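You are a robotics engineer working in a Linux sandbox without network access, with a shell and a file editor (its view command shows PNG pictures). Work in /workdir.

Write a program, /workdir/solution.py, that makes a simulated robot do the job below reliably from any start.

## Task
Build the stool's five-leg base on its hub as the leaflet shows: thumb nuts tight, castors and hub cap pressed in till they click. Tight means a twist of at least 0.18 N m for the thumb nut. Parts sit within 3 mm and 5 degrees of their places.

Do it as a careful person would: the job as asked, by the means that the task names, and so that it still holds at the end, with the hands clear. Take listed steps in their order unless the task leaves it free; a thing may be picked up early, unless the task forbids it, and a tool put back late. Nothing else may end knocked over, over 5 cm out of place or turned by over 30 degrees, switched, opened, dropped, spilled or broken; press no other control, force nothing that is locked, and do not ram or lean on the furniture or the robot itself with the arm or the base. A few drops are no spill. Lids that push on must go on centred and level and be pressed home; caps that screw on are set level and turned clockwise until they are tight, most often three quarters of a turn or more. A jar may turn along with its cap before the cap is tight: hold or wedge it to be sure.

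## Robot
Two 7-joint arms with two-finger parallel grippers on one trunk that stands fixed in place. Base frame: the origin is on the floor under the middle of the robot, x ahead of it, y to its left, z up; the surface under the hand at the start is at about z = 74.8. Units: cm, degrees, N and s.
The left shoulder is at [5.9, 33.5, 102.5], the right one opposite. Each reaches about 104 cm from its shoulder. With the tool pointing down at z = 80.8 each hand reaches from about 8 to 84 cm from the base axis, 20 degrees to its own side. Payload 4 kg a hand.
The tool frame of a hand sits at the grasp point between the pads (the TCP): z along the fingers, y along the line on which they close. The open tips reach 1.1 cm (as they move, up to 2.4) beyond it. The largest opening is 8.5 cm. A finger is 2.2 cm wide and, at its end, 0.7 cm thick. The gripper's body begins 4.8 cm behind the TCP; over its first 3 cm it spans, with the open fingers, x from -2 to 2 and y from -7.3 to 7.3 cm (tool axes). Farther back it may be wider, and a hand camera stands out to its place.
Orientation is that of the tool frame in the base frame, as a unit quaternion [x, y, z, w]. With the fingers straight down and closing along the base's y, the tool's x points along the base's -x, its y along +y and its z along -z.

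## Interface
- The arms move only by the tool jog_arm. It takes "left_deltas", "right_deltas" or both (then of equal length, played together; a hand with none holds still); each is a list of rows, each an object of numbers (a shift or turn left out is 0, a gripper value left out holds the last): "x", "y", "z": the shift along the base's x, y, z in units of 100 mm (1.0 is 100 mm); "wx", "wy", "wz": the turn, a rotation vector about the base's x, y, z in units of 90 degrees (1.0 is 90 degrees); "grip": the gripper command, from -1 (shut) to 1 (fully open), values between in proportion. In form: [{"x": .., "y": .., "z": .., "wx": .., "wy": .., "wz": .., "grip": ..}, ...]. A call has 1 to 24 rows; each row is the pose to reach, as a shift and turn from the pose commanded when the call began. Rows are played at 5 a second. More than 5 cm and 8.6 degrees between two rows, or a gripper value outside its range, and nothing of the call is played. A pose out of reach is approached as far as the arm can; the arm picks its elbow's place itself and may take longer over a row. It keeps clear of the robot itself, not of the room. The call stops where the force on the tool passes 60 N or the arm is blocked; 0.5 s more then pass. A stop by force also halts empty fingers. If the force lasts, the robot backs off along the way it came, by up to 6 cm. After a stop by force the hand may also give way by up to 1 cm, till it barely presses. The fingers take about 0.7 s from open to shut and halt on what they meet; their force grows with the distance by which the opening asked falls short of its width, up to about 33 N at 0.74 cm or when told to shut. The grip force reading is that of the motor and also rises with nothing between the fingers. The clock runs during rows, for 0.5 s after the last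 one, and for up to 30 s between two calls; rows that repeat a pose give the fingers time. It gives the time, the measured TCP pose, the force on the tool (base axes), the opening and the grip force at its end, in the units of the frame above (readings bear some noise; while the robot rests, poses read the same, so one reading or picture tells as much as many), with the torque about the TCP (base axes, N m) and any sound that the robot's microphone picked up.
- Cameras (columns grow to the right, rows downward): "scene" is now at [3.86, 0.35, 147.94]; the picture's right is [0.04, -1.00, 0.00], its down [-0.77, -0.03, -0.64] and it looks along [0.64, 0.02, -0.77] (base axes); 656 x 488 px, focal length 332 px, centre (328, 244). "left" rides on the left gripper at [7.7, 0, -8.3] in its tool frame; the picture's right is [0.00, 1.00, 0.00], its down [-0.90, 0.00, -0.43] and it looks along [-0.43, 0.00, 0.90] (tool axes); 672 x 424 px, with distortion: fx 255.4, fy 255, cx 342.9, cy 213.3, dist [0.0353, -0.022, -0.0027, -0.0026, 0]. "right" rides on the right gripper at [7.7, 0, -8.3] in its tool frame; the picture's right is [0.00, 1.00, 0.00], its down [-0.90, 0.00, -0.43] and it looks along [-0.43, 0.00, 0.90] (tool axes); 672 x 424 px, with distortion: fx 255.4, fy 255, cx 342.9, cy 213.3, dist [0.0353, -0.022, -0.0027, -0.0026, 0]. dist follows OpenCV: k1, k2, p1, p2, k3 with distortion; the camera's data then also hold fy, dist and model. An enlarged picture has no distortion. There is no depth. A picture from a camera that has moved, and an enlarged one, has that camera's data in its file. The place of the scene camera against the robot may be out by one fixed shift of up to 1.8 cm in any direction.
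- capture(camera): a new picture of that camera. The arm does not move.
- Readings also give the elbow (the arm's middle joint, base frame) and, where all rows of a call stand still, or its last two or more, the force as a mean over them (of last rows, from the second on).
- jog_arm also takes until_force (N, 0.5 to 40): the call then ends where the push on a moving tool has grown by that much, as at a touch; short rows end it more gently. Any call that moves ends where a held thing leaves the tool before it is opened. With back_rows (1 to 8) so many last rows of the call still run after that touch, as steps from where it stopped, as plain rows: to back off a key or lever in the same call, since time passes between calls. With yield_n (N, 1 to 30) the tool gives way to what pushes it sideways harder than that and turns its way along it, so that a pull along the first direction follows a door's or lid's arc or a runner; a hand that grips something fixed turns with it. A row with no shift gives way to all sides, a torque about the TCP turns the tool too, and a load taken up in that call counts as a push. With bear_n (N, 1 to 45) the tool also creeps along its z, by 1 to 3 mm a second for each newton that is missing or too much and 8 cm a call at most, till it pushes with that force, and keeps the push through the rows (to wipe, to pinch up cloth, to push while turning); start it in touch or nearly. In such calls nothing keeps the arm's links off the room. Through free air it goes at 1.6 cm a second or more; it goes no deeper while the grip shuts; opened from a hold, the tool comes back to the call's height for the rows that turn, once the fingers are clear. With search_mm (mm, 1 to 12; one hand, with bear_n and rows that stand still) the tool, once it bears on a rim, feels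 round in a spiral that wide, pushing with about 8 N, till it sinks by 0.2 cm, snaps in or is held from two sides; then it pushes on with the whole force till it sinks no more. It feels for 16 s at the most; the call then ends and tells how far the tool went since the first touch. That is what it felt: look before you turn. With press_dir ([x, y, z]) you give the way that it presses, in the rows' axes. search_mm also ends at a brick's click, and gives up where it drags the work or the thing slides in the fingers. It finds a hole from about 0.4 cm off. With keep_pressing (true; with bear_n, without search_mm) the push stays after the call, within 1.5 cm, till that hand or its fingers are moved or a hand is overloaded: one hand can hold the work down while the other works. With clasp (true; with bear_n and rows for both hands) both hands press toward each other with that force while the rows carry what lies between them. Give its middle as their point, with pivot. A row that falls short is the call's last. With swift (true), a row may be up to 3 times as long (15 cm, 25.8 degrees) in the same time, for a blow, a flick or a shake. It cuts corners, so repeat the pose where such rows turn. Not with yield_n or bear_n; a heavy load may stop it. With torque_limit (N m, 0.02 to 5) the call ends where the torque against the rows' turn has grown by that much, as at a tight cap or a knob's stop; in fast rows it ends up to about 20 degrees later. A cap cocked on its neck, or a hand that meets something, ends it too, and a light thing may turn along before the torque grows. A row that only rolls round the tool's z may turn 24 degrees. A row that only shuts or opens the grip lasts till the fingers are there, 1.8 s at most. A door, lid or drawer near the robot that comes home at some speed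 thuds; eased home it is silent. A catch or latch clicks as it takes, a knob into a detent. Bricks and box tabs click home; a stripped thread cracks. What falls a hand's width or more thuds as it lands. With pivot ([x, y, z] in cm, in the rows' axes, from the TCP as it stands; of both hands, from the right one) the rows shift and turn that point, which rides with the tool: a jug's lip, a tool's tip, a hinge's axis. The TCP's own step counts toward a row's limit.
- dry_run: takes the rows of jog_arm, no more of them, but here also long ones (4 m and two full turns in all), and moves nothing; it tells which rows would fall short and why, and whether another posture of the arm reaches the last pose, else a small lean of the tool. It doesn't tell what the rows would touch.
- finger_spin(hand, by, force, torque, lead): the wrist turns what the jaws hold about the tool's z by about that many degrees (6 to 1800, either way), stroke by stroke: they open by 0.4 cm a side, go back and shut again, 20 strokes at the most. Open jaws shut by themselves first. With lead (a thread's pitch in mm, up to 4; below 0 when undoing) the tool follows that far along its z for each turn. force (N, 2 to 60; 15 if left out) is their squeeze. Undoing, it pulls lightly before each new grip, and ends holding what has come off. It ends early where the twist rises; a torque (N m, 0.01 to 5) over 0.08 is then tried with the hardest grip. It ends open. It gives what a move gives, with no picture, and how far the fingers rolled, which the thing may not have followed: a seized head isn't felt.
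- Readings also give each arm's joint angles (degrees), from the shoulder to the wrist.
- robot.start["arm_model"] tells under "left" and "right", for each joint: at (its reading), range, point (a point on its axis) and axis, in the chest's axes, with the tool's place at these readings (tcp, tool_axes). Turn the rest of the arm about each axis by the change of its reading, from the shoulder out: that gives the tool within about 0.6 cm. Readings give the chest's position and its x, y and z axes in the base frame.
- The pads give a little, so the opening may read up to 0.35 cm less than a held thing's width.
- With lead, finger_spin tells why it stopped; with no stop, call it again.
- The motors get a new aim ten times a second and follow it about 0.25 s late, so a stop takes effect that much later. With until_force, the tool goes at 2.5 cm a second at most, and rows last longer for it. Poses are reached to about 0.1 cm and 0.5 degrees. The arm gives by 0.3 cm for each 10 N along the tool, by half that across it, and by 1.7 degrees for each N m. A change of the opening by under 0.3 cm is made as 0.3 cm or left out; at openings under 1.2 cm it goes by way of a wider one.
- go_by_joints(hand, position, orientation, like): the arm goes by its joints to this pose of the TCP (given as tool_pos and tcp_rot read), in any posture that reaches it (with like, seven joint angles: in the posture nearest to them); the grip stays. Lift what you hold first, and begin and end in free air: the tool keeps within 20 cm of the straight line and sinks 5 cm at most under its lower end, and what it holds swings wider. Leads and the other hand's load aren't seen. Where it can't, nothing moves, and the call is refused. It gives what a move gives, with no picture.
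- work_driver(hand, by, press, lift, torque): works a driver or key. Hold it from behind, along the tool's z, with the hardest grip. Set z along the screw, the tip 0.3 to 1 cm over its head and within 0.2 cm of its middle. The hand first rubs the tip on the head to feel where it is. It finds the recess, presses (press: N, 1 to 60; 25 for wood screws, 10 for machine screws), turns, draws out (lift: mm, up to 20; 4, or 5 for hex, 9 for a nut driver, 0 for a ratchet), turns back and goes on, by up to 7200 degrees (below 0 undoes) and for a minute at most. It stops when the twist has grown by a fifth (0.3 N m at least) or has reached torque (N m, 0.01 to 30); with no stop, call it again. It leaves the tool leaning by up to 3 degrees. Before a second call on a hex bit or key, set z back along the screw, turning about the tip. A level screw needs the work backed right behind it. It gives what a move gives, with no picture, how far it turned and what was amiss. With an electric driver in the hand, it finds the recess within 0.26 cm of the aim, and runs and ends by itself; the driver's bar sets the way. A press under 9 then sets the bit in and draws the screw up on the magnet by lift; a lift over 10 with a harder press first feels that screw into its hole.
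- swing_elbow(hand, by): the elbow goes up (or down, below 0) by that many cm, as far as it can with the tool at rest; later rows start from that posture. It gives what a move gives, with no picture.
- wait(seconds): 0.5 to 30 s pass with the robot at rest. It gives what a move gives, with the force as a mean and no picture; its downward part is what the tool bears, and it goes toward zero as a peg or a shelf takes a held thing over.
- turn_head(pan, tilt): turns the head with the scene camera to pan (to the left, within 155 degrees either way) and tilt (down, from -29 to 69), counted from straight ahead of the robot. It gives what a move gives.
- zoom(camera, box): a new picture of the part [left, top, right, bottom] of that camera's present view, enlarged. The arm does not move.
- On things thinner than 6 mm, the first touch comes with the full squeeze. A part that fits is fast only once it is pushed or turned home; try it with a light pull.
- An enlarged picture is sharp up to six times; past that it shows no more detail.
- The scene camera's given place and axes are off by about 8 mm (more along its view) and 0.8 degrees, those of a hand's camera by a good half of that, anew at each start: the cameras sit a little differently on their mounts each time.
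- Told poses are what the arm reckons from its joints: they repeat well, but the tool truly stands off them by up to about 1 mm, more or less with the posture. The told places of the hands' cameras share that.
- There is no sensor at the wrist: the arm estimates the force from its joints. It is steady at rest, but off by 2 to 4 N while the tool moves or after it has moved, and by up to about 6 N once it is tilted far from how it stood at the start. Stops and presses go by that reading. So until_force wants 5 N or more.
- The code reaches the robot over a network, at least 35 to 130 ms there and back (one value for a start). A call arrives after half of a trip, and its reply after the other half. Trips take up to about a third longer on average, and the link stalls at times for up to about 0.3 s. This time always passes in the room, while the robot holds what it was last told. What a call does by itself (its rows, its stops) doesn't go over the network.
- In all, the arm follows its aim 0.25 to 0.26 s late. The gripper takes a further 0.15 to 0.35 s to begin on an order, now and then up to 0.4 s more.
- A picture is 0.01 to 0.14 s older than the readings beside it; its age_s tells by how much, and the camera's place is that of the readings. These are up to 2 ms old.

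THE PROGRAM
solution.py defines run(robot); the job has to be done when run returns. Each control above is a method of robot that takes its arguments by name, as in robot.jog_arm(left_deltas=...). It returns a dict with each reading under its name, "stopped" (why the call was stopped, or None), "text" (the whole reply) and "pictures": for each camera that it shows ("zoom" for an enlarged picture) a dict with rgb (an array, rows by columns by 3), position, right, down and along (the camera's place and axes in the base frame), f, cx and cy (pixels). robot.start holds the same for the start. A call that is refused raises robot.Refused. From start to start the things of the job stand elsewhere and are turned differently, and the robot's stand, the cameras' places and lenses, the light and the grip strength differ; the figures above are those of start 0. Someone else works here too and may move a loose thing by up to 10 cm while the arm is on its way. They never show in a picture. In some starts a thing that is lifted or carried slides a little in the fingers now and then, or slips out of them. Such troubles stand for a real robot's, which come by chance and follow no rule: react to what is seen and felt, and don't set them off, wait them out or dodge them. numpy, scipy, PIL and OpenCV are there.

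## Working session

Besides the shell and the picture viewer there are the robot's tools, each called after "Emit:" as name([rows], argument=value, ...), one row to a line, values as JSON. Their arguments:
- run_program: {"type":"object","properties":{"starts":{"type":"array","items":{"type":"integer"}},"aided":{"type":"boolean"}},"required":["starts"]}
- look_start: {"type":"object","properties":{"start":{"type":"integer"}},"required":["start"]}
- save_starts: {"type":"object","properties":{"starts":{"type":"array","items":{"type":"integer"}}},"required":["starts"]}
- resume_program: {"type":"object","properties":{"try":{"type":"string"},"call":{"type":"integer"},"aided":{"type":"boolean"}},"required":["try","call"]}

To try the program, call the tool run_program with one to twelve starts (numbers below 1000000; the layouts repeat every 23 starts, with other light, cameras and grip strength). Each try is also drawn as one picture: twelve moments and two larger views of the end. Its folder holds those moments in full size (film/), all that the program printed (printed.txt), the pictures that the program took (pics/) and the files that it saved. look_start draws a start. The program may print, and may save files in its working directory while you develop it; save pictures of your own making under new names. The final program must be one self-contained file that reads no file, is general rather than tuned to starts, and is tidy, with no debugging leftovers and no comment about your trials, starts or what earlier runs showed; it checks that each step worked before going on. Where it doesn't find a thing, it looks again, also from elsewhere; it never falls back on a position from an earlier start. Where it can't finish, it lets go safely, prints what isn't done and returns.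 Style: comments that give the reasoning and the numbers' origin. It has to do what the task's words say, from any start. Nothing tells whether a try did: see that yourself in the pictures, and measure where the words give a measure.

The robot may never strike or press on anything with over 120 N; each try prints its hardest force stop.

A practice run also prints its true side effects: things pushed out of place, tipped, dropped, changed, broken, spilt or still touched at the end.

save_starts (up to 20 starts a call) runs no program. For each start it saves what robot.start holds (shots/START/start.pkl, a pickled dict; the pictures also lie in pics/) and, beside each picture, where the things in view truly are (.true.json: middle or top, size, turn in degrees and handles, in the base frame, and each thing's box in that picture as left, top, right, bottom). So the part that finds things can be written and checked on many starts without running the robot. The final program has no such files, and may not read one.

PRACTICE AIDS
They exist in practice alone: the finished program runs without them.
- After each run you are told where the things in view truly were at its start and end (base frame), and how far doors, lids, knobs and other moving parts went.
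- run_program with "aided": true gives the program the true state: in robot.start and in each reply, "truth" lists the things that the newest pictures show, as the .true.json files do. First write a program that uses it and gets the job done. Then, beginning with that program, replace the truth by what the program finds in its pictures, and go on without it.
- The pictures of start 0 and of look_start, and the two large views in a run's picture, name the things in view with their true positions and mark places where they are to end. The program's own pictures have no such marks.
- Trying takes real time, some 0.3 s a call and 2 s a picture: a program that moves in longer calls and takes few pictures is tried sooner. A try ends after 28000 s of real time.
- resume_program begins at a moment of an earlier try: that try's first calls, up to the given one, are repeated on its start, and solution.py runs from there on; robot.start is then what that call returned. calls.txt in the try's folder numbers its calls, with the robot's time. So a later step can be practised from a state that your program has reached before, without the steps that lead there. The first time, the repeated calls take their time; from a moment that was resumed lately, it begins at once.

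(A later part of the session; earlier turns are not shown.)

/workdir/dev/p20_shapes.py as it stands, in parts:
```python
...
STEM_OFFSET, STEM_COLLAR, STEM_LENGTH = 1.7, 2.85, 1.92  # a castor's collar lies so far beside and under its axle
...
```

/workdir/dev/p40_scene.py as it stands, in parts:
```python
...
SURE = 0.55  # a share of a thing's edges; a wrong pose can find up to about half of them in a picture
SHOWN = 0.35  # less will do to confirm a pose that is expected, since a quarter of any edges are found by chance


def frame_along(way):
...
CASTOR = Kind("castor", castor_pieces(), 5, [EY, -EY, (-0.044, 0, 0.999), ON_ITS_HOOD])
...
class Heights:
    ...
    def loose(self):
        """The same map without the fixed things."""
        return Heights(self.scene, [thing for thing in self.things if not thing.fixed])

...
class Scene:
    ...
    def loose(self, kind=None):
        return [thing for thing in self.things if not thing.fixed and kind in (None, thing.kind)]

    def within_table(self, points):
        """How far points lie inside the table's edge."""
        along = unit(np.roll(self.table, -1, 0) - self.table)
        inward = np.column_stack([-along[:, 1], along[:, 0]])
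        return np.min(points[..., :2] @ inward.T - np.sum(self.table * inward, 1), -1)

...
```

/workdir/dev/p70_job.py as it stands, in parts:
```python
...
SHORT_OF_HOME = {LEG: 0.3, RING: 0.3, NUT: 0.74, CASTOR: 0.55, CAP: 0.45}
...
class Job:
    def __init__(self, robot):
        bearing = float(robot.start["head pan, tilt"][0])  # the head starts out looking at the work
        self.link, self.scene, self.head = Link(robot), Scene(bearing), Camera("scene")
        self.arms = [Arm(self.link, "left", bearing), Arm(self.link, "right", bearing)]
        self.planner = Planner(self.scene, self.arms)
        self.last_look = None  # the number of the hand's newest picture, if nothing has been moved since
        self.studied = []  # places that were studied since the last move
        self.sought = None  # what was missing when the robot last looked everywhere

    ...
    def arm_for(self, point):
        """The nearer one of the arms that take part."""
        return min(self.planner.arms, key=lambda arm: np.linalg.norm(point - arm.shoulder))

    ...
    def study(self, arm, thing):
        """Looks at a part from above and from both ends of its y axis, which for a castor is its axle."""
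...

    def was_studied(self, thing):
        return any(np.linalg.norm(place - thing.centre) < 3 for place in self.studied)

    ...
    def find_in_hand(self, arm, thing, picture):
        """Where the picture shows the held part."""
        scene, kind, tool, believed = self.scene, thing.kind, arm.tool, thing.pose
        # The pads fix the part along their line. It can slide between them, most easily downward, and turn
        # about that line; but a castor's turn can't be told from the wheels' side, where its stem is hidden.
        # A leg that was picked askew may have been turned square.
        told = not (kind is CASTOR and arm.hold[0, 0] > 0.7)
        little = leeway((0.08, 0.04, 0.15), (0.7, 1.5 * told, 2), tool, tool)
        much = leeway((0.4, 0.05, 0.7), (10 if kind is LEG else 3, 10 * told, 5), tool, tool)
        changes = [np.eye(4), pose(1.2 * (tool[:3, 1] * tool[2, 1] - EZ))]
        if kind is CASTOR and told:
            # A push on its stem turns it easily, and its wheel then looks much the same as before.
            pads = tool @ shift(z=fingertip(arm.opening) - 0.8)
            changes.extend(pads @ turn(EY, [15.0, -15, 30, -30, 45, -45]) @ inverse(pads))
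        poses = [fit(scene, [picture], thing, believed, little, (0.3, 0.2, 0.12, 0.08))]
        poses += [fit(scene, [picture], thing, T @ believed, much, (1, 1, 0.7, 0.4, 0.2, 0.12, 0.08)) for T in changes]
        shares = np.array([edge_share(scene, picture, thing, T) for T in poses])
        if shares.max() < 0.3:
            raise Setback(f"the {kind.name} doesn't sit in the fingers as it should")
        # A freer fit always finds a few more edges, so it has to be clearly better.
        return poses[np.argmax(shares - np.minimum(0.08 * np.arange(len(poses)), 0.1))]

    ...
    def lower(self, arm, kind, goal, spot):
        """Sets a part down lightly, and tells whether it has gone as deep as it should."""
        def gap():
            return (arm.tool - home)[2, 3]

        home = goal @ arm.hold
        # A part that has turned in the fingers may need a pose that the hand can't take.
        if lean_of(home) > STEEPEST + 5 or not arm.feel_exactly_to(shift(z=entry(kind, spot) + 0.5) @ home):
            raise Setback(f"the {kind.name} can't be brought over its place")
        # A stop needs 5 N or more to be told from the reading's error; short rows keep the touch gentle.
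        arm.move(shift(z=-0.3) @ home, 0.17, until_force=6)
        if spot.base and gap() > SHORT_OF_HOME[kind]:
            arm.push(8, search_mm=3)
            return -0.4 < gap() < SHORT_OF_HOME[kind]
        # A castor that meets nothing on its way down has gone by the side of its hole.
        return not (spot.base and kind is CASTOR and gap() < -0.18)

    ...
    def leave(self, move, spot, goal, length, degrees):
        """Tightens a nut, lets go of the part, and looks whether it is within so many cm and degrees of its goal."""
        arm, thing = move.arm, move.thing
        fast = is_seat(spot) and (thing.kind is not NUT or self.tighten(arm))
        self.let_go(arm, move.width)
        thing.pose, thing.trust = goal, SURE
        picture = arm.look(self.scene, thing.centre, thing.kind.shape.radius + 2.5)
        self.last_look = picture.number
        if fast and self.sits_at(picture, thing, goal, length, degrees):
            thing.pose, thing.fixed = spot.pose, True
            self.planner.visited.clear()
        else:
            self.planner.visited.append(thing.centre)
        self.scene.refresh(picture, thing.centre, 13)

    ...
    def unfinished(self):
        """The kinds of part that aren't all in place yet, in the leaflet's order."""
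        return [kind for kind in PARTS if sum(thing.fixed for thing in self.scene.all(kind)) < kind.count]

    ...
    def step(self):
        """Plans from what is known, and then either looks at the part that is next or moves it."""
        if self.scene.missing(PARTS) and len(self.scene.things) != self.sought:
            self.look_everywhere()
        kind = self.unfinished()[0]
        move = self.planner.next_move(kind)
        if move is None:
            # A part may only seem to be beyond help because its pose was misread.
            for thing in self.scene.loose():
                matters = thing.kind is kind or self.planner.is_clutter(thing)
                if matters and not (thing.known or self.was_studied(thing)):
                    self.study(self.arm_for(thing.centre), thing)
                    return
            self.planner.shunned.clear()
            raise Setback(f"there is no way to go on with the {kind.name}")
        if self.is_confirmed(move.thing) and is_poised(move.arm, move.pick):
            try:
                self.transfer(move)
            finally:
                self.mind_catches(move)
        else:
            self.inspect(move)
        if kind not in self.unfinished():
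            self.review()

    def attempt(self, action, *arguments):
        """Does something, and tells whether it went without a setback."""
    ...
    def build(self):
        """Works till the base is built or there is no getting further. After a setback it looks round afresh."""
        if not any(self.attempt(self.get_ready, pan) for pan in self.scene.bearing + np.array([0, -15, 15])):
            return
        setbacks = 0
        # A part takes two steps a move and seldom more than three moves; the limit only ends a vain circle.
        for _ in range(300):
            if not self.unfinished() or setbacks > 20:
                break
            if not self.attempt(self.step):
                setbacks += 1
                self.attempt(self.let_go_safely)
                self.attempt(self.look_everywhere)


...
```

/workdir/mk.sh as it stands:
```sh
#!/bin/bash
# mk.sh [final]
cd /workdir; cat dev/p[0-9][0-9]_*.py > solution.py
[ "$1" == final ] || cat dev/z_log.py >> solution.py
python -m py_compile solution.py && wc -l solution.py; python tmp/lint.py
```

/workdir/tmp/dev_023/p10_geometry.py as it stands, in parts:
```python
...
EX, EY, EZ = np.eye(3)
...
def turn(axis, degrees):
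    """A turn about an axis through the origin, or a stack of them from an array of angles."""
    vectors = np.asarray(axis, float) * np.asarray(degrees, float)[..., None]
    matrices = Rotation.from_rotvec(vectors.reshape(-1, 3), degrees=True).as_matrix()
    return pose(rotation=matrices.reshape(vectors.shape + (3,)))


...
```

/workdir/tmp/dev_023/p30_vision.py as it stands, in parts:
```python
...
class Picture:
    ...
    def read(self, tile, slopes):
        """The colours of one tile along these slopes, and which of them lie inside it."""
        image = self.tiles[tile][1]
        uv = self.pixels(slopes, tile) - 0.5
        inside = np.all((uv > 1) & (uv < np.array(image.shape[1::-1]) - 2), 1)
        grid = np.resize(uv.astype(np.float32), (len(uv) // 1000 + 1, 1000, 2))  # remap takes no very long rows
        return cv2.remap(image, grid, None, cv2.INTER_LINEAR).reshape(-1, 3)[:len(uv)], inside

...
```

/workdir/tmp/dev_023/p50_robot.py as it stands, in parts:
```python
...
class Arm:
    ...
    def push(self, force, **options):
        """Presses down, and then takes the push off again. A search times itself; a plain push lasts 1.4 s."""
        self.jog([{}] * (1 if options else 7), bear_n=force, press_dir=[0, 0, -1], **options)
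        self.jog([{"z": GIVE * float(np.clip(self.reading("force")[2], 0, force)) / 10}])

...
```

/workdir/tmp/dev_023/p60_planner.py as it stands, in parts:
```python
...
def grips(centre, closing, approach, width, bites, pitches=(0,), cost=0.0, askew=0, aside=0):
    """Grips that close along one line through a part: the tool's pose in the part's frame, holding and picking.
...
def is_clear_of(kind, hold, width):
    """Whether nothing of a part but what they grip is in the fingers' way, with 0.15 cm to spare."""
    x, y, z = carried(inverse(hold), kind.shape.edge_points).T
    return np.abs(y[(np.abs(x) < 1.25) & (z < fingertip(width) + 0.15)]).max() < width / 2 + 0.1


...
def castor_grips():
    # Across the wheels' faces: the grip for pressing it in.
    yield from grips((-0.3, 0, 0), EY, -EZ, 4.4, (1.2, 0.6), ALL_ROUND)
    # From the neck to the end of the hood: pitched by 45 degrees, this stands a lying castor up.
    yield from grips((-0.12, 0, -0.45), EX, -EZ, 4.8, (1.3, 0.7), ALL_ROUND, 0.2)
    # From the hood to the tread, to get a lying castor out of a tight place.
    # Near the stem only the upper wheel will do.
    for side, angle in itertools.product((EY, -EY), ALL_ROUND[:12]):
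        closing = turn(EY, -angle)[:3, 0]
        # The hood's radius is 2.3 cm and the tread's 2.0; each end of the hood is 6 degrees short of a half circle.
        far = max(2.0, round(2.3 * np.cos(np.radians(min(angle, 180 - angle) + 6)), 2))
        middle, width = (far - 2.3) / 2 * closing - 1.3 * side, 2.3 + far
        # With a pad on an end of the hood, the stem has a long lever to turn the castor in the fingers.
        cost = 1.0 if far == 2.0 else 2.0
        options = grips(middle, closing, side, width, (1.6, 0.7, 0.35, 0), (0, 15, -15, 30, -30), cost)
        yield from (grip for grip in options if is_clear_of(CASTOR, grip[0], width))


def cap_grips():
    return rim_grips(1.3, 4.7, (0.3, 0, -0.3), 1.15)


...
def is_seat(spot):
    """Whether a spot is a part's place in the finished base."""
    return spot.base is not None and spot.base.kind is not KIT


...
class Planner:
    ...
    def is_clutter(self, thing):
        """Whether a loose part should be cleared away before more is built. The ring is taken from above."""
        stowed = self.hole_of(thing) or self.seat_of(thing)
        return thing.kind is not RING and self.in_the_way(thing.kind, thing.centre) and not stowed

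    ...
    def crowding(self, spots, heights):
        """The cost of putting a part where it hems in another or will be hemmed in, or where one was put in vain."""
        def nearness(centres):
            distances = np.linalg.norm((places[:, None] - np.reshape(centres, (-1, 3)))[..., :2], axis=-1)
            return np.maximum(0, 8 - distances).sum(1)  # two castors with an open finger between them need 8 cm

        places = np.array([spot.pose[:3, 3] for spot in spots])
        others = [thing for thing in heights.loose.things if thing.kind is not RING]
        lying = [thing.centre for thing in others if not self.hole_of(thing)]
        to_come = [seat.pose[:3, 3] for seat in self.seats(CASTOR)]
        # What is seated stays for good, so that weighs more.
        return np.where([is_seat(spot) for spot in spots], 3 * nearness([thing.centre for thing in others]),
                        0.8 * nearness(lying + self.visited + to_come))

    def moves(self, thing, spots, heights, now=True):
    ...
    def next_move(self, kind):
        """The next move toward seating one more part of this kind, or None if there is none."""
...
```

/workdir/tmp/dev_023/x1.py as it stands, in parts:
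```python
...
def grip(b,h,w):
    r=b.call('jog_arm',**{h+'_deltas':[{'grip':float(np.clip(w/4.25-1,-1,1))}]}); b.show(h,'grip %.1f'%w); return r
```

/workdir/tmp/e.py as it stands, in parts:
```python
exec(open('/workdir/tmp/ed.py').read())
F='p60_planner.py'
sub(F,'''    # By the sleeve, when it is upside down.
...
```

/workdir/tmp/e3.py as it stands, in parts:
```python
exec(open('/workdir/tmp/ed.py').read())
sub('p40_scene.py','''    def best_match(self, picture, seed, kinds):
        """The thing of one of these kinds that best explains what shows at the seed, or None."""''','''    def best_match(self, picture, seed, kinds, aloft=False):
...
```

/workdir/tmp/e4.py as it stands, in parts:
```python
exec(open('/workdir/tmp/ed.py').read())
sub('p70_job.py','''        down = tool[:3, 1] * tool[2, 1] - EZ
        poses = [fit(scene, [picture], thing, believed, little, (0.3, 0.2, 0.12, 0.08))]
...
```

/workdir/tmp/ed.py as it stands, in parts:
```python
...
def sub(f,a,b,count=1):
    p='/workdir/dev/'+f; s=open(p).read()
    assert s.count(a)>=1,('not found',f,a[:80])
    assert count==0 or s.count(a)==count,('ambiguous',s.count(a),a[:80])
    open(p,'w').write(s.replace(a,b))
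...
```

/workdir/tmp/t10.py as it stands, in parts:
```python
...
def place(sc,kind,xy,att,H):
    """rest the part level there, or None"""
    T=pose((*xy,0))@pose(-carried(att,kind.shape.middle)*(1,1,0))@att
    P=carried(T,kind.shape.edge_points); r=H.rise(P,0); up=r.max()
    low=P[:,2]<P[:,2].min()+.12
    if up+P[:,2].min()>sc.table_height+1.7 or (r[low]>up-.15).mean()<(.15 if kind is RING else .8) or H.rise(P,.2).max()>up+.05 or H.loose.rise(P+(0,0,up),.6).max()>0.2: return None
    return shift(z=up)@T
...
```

```bash
cd /workdir && cat tmp/t10.py tmp/t12.py; cat > tmp/e5.py <<'E'
exec(open('/workdir/tmp/ed.py').read())
sub('p70_job.py','''        if shares.max() < 0.3:
''','''        if shares.max() < (0.42 if kind is CASTOR else 0.3):  # a castor's wheel alone gives 0.3, however it is turned
''')
sub('p60_planner.py','''        yield from (grip for grip in options if is_clear_of(CASTOR, grip[0], width))
''','''        yield from (grip for grip in options if is_clear_of(CASTOR, grip[0], width))
    # By the neck, with the stem between the pads, when only that sticks out of a tight place.
    for closing in turn(EZ, np.arange(0.0, 180, 22.5))[:, :3, 0]:
        options = grips((-STEM_OFFSET, 0, -3.2), closing, EZ, 1.66, (1.1, 0.7), np.arange(-90, 91, 22.5), 4)
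        yield from (grip for grip in options if is_clear_of(CASTOR, grip[0], 1.66))
''')
sub('p60_planner.py','''        """The cost of putting a part where it hems in another or will be hemmed in, or where one was put in vain."""''',
'''        """The cost of putting a part where it hems in another, will be hemmed in, or could fall off the table.

        Places where one was put in vain count as taken.
        """''')
sub('p60_planner.py','''        # What is seated stays for good, so that weighs more.
        return np.where([is_seat(spot) for spot in spots], 3 * nearness([thing.centre for thing in others]),
                        0.8 * nearness(lying + self.visited + to_come))
''','''        brink = np.maximum(0, 10 - self.scene.within_table(places))  # a castor that topples may roll that far
        # What is seated stays for good, so that weighs more.
        return np.where([is_seat(spot) for spot in spots], 3 * nearness([thing.centre for thing in others]),
                        0.8 * (nearness(lying + self.visited + to_come) + brink))
''')
E
python tmp/e5.py; python tmp/t12.py 23,79,895
```

```text
# play the planner through on random layouts:  t10.py first last [drops]
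import os; os.environ['OPENBLAS_NUM_THREADS']='1'
exec(open('/workdir/dev/lab.py').read())
cv2.setNumThreads(1)
KN=KINDS
class L: readings={}
def put(arm,T):
    L.readings[arm.name+'_tool_pos']=T[:3,3].tolist(); L.readings[arm.name+'_tcp_rot']=Rotation.from_matrix(T[:3,:3]).as_quat()
SV=[pickle.load(open(f'/workdir/tmp/sv{s}.pkl','rb')) for s in range(12)]
POOL=collections.defaultdict(list)
for things,table,bal in SV:
    H=[T for n,T,e in things if n=='hub'][0]
    for n,T,e in things: POOL[n].append((carried(T,KN[n].shape.middle)[:2]-H[:2,3],heading(T[:3,0])))
def place(sc,kind,xy,att,H):
    """rest the part level there, or None"""
    T=pose((*xy,0))@pose(-carried(att,kind.shape.middle)*(1,1,0))@att
    P=carried(T,kind.shape.edge_points); r=H.rise(P,0); up=r.max()
    low=P[:,2]<P[:,2].min()+.12
    if up+P[:,2].min()>sc.table_height+1.7 or (r[low]>up-.15).mean()<(.15 if kind is RING else .8) or H.rise(P,.2).max()>up+.05 or H.loose.rise(P+(0,0,up),.6).max()>0.2: return None
    return shift(z=up)@T
def layout(seed):
    rng=np.random.default_rng(seed); sc=Scene(0); sc.table_height=74.
    hub=np.array([rng.uniform(45,63),rng.uniform(-8,15)])
    if ROT: hub=np.array([rng.uniform(64,70),rng.uniform(-5,5)])
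    sc.table=np.array([(-22,-60),(50,-60),(50,60),(-22,60.)])+hub
    sc.things=[Thing(STAND,pose((*hub,77.6))),Thing(KIT,pose((*(hub+(.2,-24.5)),74))),Thing(LEAFLET,pose((*(hub+(rng.uniform(24,26),rng.uniform(-5,3))),74)))]
    for kind in (RING,LEG,CASTOR,CAP,NUT):
        for i in range(kind.count):
            H=Heights(sc,sc.things)
            for k in range(999):
                xy,yaw=POOL[kind.name][rng.integers(len(POOL[kind.name]))]
                xy=hub+xy+rng.normal(0,1 if kind is RING else 2,2)
                att=turn(EZ,yaw+rng.normal(0,8) if kind is LEG else rng.uniform(0,360))@(turn(EX,rng.choice([90,-90])) if kind is CASTOR else np.eye(4))
                T=place(sc,kind,xy,att,H)
                if T is not None and sc.within_table(xy)>4 and (lambda xy:min(np.hypot(xy[0]-5.9,abs(xy[1])-33.5),np.hypot(*xy)))(turn(EZ,ROT)[:2,:2]@xy)<(86 if ROT else 80): break
            else: raise Exception(kind.name)
            sc.things.append(Thing(kind,T))
    if ROT:
        R=turn(EZ,ROT); sc.bearing=.8*ROT; sc.table=sc.table@R[:2,:2].T
        for t in sc.things: t.pose=R@t.pose
    return sc,rng
def drop(sc,t,rng,at):
    H=Heights(sc,[x for x in sc.things if x is not t]); kind=t.kind
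    for k in range(300):
        rest={LEG:[EZ,-EZ,EY,-EY],RING:[EZ],NUT:[EZ,-EZ,(.88,0,.47)],CASTOR:[EY,-EY,(-0.735,0,0.678),(-0.735,0,0.678),EX,(0.79,0,-0.613),(-0.83,0,-0.558)],CAP:[EZ,-EZ]}[kind]
        att=turn(EZ,rng.uniform(0,360))@swing(np.array(rest[rng.integers(len(rest))],float),EZ)
        T=place(sc,kind,at[:2]+rng.normal(0,3+k/50,2),att,H)
        if T is not None: t.pose=T; return
def one(s):
    sc,rng=layout(s)
    arms=[Arm(L,'left',sc.bearing),Arm(L,'right',sc.bearing)]
    for a in arms: put(a,a.parking)
    P=Planner(sc,arms); out=[]; T0=time.time()
    for i in range(70):
        kind=next((k for k in PARTS if P.seats(k)),None)
        if kind is None: break
        t0=time.time(); m=P.next_move(kind)
        if m is None or i==69:
            out.append('STUCK '+kind.name+' hub %s'%sc.all(STAND)[0].centre.round()); pickle.dump(([(t.kind.name,t.pose,t.fixed) for t in sc.things],sc.table),open(f'/workdir/tmp/stuck{s}.pkl','wb')); break
        G=m.spot.pose@m.hold
        out.append('%-9s %s %s/%.0f->%s %s c%.1f sp%.1f w%.1f lean %.0f/%.0f t%.1f'%(m.thing.kind.name,m.arm.name[0],m.thing.centre[:2].round(),angle_between(m.thing.pose[:3,2],EZ),m.spot.pose[:2,3].round(),m.spot.base.kind.name if m.spot.base else '-',m.cost,m.spare,m.width,lean_of(m.pick),lean_of(G),time.time()-t0))
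        if rng.random()<DROP:
            drop(sc,m.thing,rng,m.thing.centre if rng.random()<.7 else m.spot.pose[:3,3]); out[-1]+=' DROP'
        else:
            m.thing.pose=m.spot.pose; m.thing.fixed=is_seat(m.spot)
            if m.thing.fixed: P.visited.clear()
            else: P.visited.append(m.thing.centre)
            if not m.spot.base and m.thing.kind.tilt(m.thing.pose)>3:
                k=m.thing.kind; T=k.levelled(m.thing.pose); m.thing.pose=shift(z=carried(m.thing.pose,k.shape.corners)[:,2].min()-carried(T,k.shape.corners)[:,2].min())@T
        for a in arms: put(a,a.parking)
        put(m.arm,G@shift(z=-8))
    return s,out,time.time()-T0
def stuck(s):
    things,table=pickle.load(open(f'/workdir/tmp/stuck{s}.pkl','rb')); sc=Scene(.8*ROT); sc.table_height=74.; sc.table=table
    for n,T,f in things: sc.things.append(Thing(KN[n],T)); sc.things[-1].fixed=f
    arms=[Arm(L,'left',sc.bearing),Arm(L,'right',sc.bearing)]
    for a in arms: put(a,a.parking)
    return sc,Planner(sc,arms)
def hmap(sc):
    H=Heights(sc,sc.things); c=H.cell(sc.all(STAND)[0].centre).astype(int)
    im=H.top[max(0,c[1]-290):c[1]+240,max(0,c[0]-120):c[0]+180].T[::-1,::-1]
    return cv2.applyColorMap(np.clip((im-73)*22,0,255).astype(np.uint8),cv2.COLORMAP_TURBO)[...,::-1]
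ROT=float(os.environ.get('ROT',0))
DROP=float(os.environ.get('DROP',0))
if __name__=='__main__' and len(sys.argv)>2:
    from multiprocessing import Pool
    seeds=range(int(sys.argv[2]),int(sys.argv[3])) if len(sys.argv)==4 and int(sys.argv[3])>int(sys.argv[2]) else [int(a) for a in sys.argv[2:]]
    for s,out,t in Pool(2).imap(one,seeds):
        print(s,len(out),'moves %.0fs'%t,flush=True)
        for o in out:
            if sys.argv[1]=='v' or 'STUCK' in o or float(o.split(' c')[-1].split()[0])>float(sys.argv[1]): print('   ',o)
# plan on from a recorded state: t12.py run start look
exec(open('/workdir/tmp/t10.py').read().split("if __name__")[0])
def play(sc,n=40,verbose=True):
    arms=[Arm(L,'left',sc.bearing),Arm(L,'right',sc.bearing)]
    for a in arms: put(a,a.parking)
    P=Planner(sc,arms); out=[]
    for i in range(n):
        kind=next((k for k in PARTS if P.seats(k)),None)
        if kind is None: break
        t0=time.time(); m=P.next_move(kind)
        if m is None: out.append('STUCK '+kind.name); break
        G=m.spot.pose@m.hold
        if not is_seat(m.spot) or m.cost>4: out.append('%-9s %s %s/%.0f->%s %s c%.1f sp%.1f w%.1f lean %.0f/%.0f t%.1f'%(m.thing.kind.name,m.arm.name[0],m.thing.centre[:2].round(),angle_between(m.thing.pose[:3,2],EZ),m.spot.pose[:2,3].round(),m.spot.base.kind.name if m.spot.base else '-',m.cost,m.spare,m.width,lean_of(m.pick),lean_of(G),time.time()-t0))
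        m.thing.pose=m.spot.pose; m.thing.fixed=is_seat(m.spot)
        if m.thing.fixed: P.visited.clear()
        else: P.visited.append(m.thing.centre)
        for a in arms: put(a,a.parking)
        put(m.arm,G@shift(z=-8))
    return i,out
if __name__=='__main__':
  for a in sys.argv[1:]:
    r,s,n=map(int,a.split(',')); sc,pic,d=look(r,s,n); i,out=play(sc); print(a,i,'moves'); print('\n'.join('    '+o for o in out))
23,79,895 0 moves
    STUCK castor
```

```bash
cd /workdir && nproc && free -g | head -2 && (time DROP=0.15 python tmp/t10.py 30 0 40 > tmp/t10a.txt 2>&1); grep -B1 STUCK tmp/t10a.txt; awk '/moves/{s+=$2;n++}END{print s/n,n}' tmp/t10a.txt
```

```text
2
               total        used        free      shared  buff/cache   available
Mem:               3           0           2           0           1           3
Still running in the background as job /tmp/bash_jobs.1000/c5df4af0ea24 (pid 11454).
```

```bash
cd /workdir && cat > tmp/e6.py <<'E'
exec(open('/workdir/tmp/ed.py').read())
sub('p70_job.py','''    def was_studied(self, thing):''','''    def study_one_of(self, things):
        """Studies the first of these that may yet be known better, and tells whether there was one."""
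        thing = next((thing for thing in things if not (thing.known or self.was_studied(thing))), None)
        if thing:
            self.study(self.arm_for(thing.centre), thing)
        return thing is not None

    def was_studied(self, thing):''')
sub('p70_job.py','''        kind = self.unfinished()[0]
        move = self.planner.next_move(kind)
        if move is None:
            # A part may only seem to be beyond help because its pose was misread.
            for thing in self.scene.loose():
                matters = thing.kind is kind or self.planner.is_clutter(thing)
                if matters and not (thing.known or self.was_studied(thing)):
                    self.study(self.arm_for(thing.centre), thing)
                    return
''','''        kind, loose = self.unfinished()[0], self.scene.loose()
        # A part that was hardly recognised may really lie elsewhere, and be in the way there.
        if self.study_one_of(thing for thing in loose if thing.trust < DOUBTFUL):
            return
        move = self.planner.next_move(kind)
        if move is None:
            # A part may only seem to be beyond help because its pose was misread.
            if self.study_one_of(thing for thing in loose if thing.kind is kind or self.planner.is_clutter(thing)):
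                return
''')
sub('p40_scene.py','''is expected, since a quarter of any edges are found by chance
''','''is expected, since a quarter of any edges are found by chance
DOUBTFUL = 0.3  # hardly more than that quarter
''')
sub('p70_job.py','''        setbacks = 0
        # A part takes two steps a move and seldom more than three moves; the limit only ends a vain circle.
        for _ in range(300):
            if not self.unfinished() or setbacks > 20:
                break
            if not self.attempt(self.step):
                setbacks += 1
''','''        # A part takes two steps a move and seldom more than three moves; the limits only end a vain circle.
        for _ in range(300):
            if not self.unfinished() or self.setbacks > 10:
                break
            if not self.attempt(self.step):
                self.setbacks += 1
''')
sub('p70_job.py','''        self.sought = None ''','''        self.setbacks = 0  # since a part was last seated
        self.sought = None ''')
sub('p70_job.py','''            thing.pose, thing.fixed = spot.pose, True
''','''            thing.pose, thing.fixed, self.setbacks = spot.pose, True, 0
''')
sub('p70_job.py','''            arm.push(8, search_mm=3)
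            return -0.4 < gap() < SHORT_OF_HOME[kind]
''','''            arm.push(8, search_mm=3)
            # The rail has no catch: a castor that stops short of home there, or beyond, has turned in the fingers.
            return -0.4 < gap() < SHORT_OF_HOME[kind] if is_seat(spot) else abs(gap()) < 0.22
''')
E
python tmp/e6.py; grep -n "self.sought" dev/p70_job.py; ./mk.sh
```

```text
50:        self.sought = None  # what was missing when the robot last looked everywhere
112:        self.sought = len(self.scene.things)
497:        if self.scene.missing(PARTS) and len(self.scene.things) != self.sought:
2487 solution.py
unused local self lying
unused local self lift
unused local self lower
unused local self drive_home
unused local self let_go
unused local self attempt
```

```bash
cd /workdir && cat /tmp/bash_jobs.1000/c5df4af0ea24/stdout /tmp/bash_jobs.1000/c5df4af0ea24/stderr; cat tmp/q3.py; sed -i 's/self.sought = None  # what was missing when the robot last looked everywhere/self.sought = None  # how many things were known after the robot last looked everywhere/' dev/p70_job.py
```

```text
2
               total        used        free      shared  buff/cache   available
Mem:               3           0           2           0           1           3
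9 19 moves 22s
    STUCK thumb nut hub [62. -1. 78.]
--
26 32 moves 42s
    STUCK castor hub [55. -3. 78.]
32.95 40

real	11m26.029s
user	20m12.685s
sys	0m15.832s
exec(open('/workdir/tmp/t10.py').read().split("if __name__")[0])
ims=[]
for s in map(int,sys.argv[1:]):
    sc,P=stuck(s); im=np.ascontiguousarray(hmap(sc)); kind=next(k for k in PARTS if P.seats(k)); c0=sc.stand.centre
    for t in sc.loose(kind):
        H=P.heights(t); print(s,desc(t),t.pose[2,:3].round(2),[len(P.picks(a,kind,t.pose,H)[0]) for a in P.arms],len(P.clearings(t,H)),'hub',c0.round())
    ims.append(im)
show(ims,2,width=700)
```

```bash
cd /workdir && python tmp/q3.py 9 26; ./mk.sh >/dev/null
```

```text
9 thumb nut[50.6  1.9 76.4]/62 s0.0 c0.00 e0.00 [0.88 0.   0.47] [0, 0] 36 hub [62. -1. 78.]
26 castor[ 51.8 -32.1  76.3]/47 s0.0 c0.00 e0.00 [-0.74  0.    0.68] [0, 0] 35 hub [55. -3. 78.]
```

View /workdir/tmp/a.png

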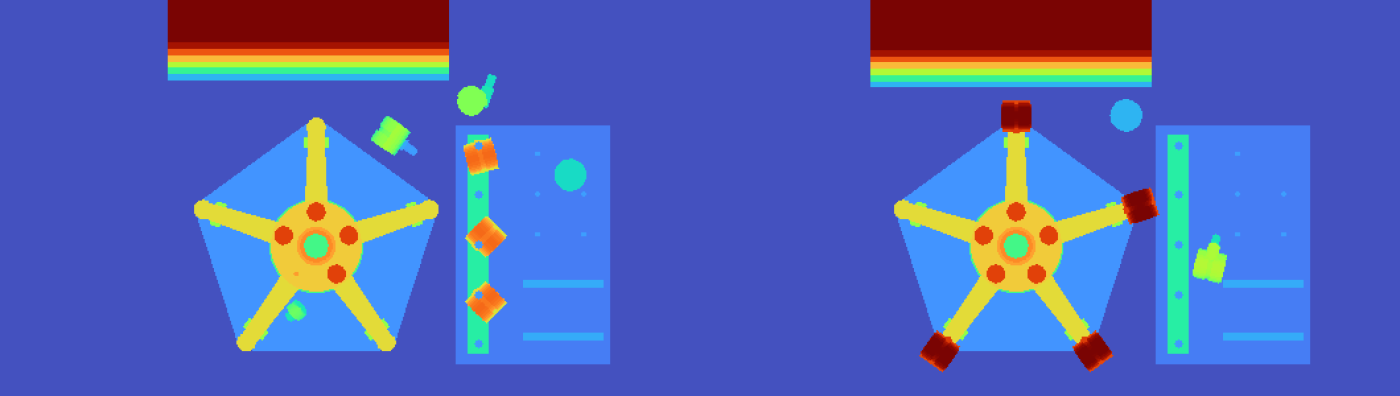

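```bash
cd /workdir && for d in runs/01[2-9]_start* runs/02*_start*; do n=$(grep -c "left the tool" $d/calls.log 2>/dev/null); [ "${n:-0}" -gt 0 ] && echo -n "${d#runs/}:$n "; done; echo; ls -d runs/01[2-9]_start* runs/02*_start* | wc -l; tail -5 solution.py | head -2
```

```text
012_start0:5 013_start0:2 013_start1:1 013_start2:1 013_start3:2 013_start6:3 013_start8:3 013_start9:5 014_start3:1 015_start10:2 015_start29:1 015_start30:1 015_start9:1 017_start10:2 017_start3:1 018_start12:3 018_start18:1 021_start21:2 021_start22:1 021_start36:3 021_start41:2 022_start47:1 022_start48:2 022_start56:1 023_start64:2 023_start73:3 023_start79:1 
86
    try: _run(robot)
    except _Abort: _log('ABORT')
```

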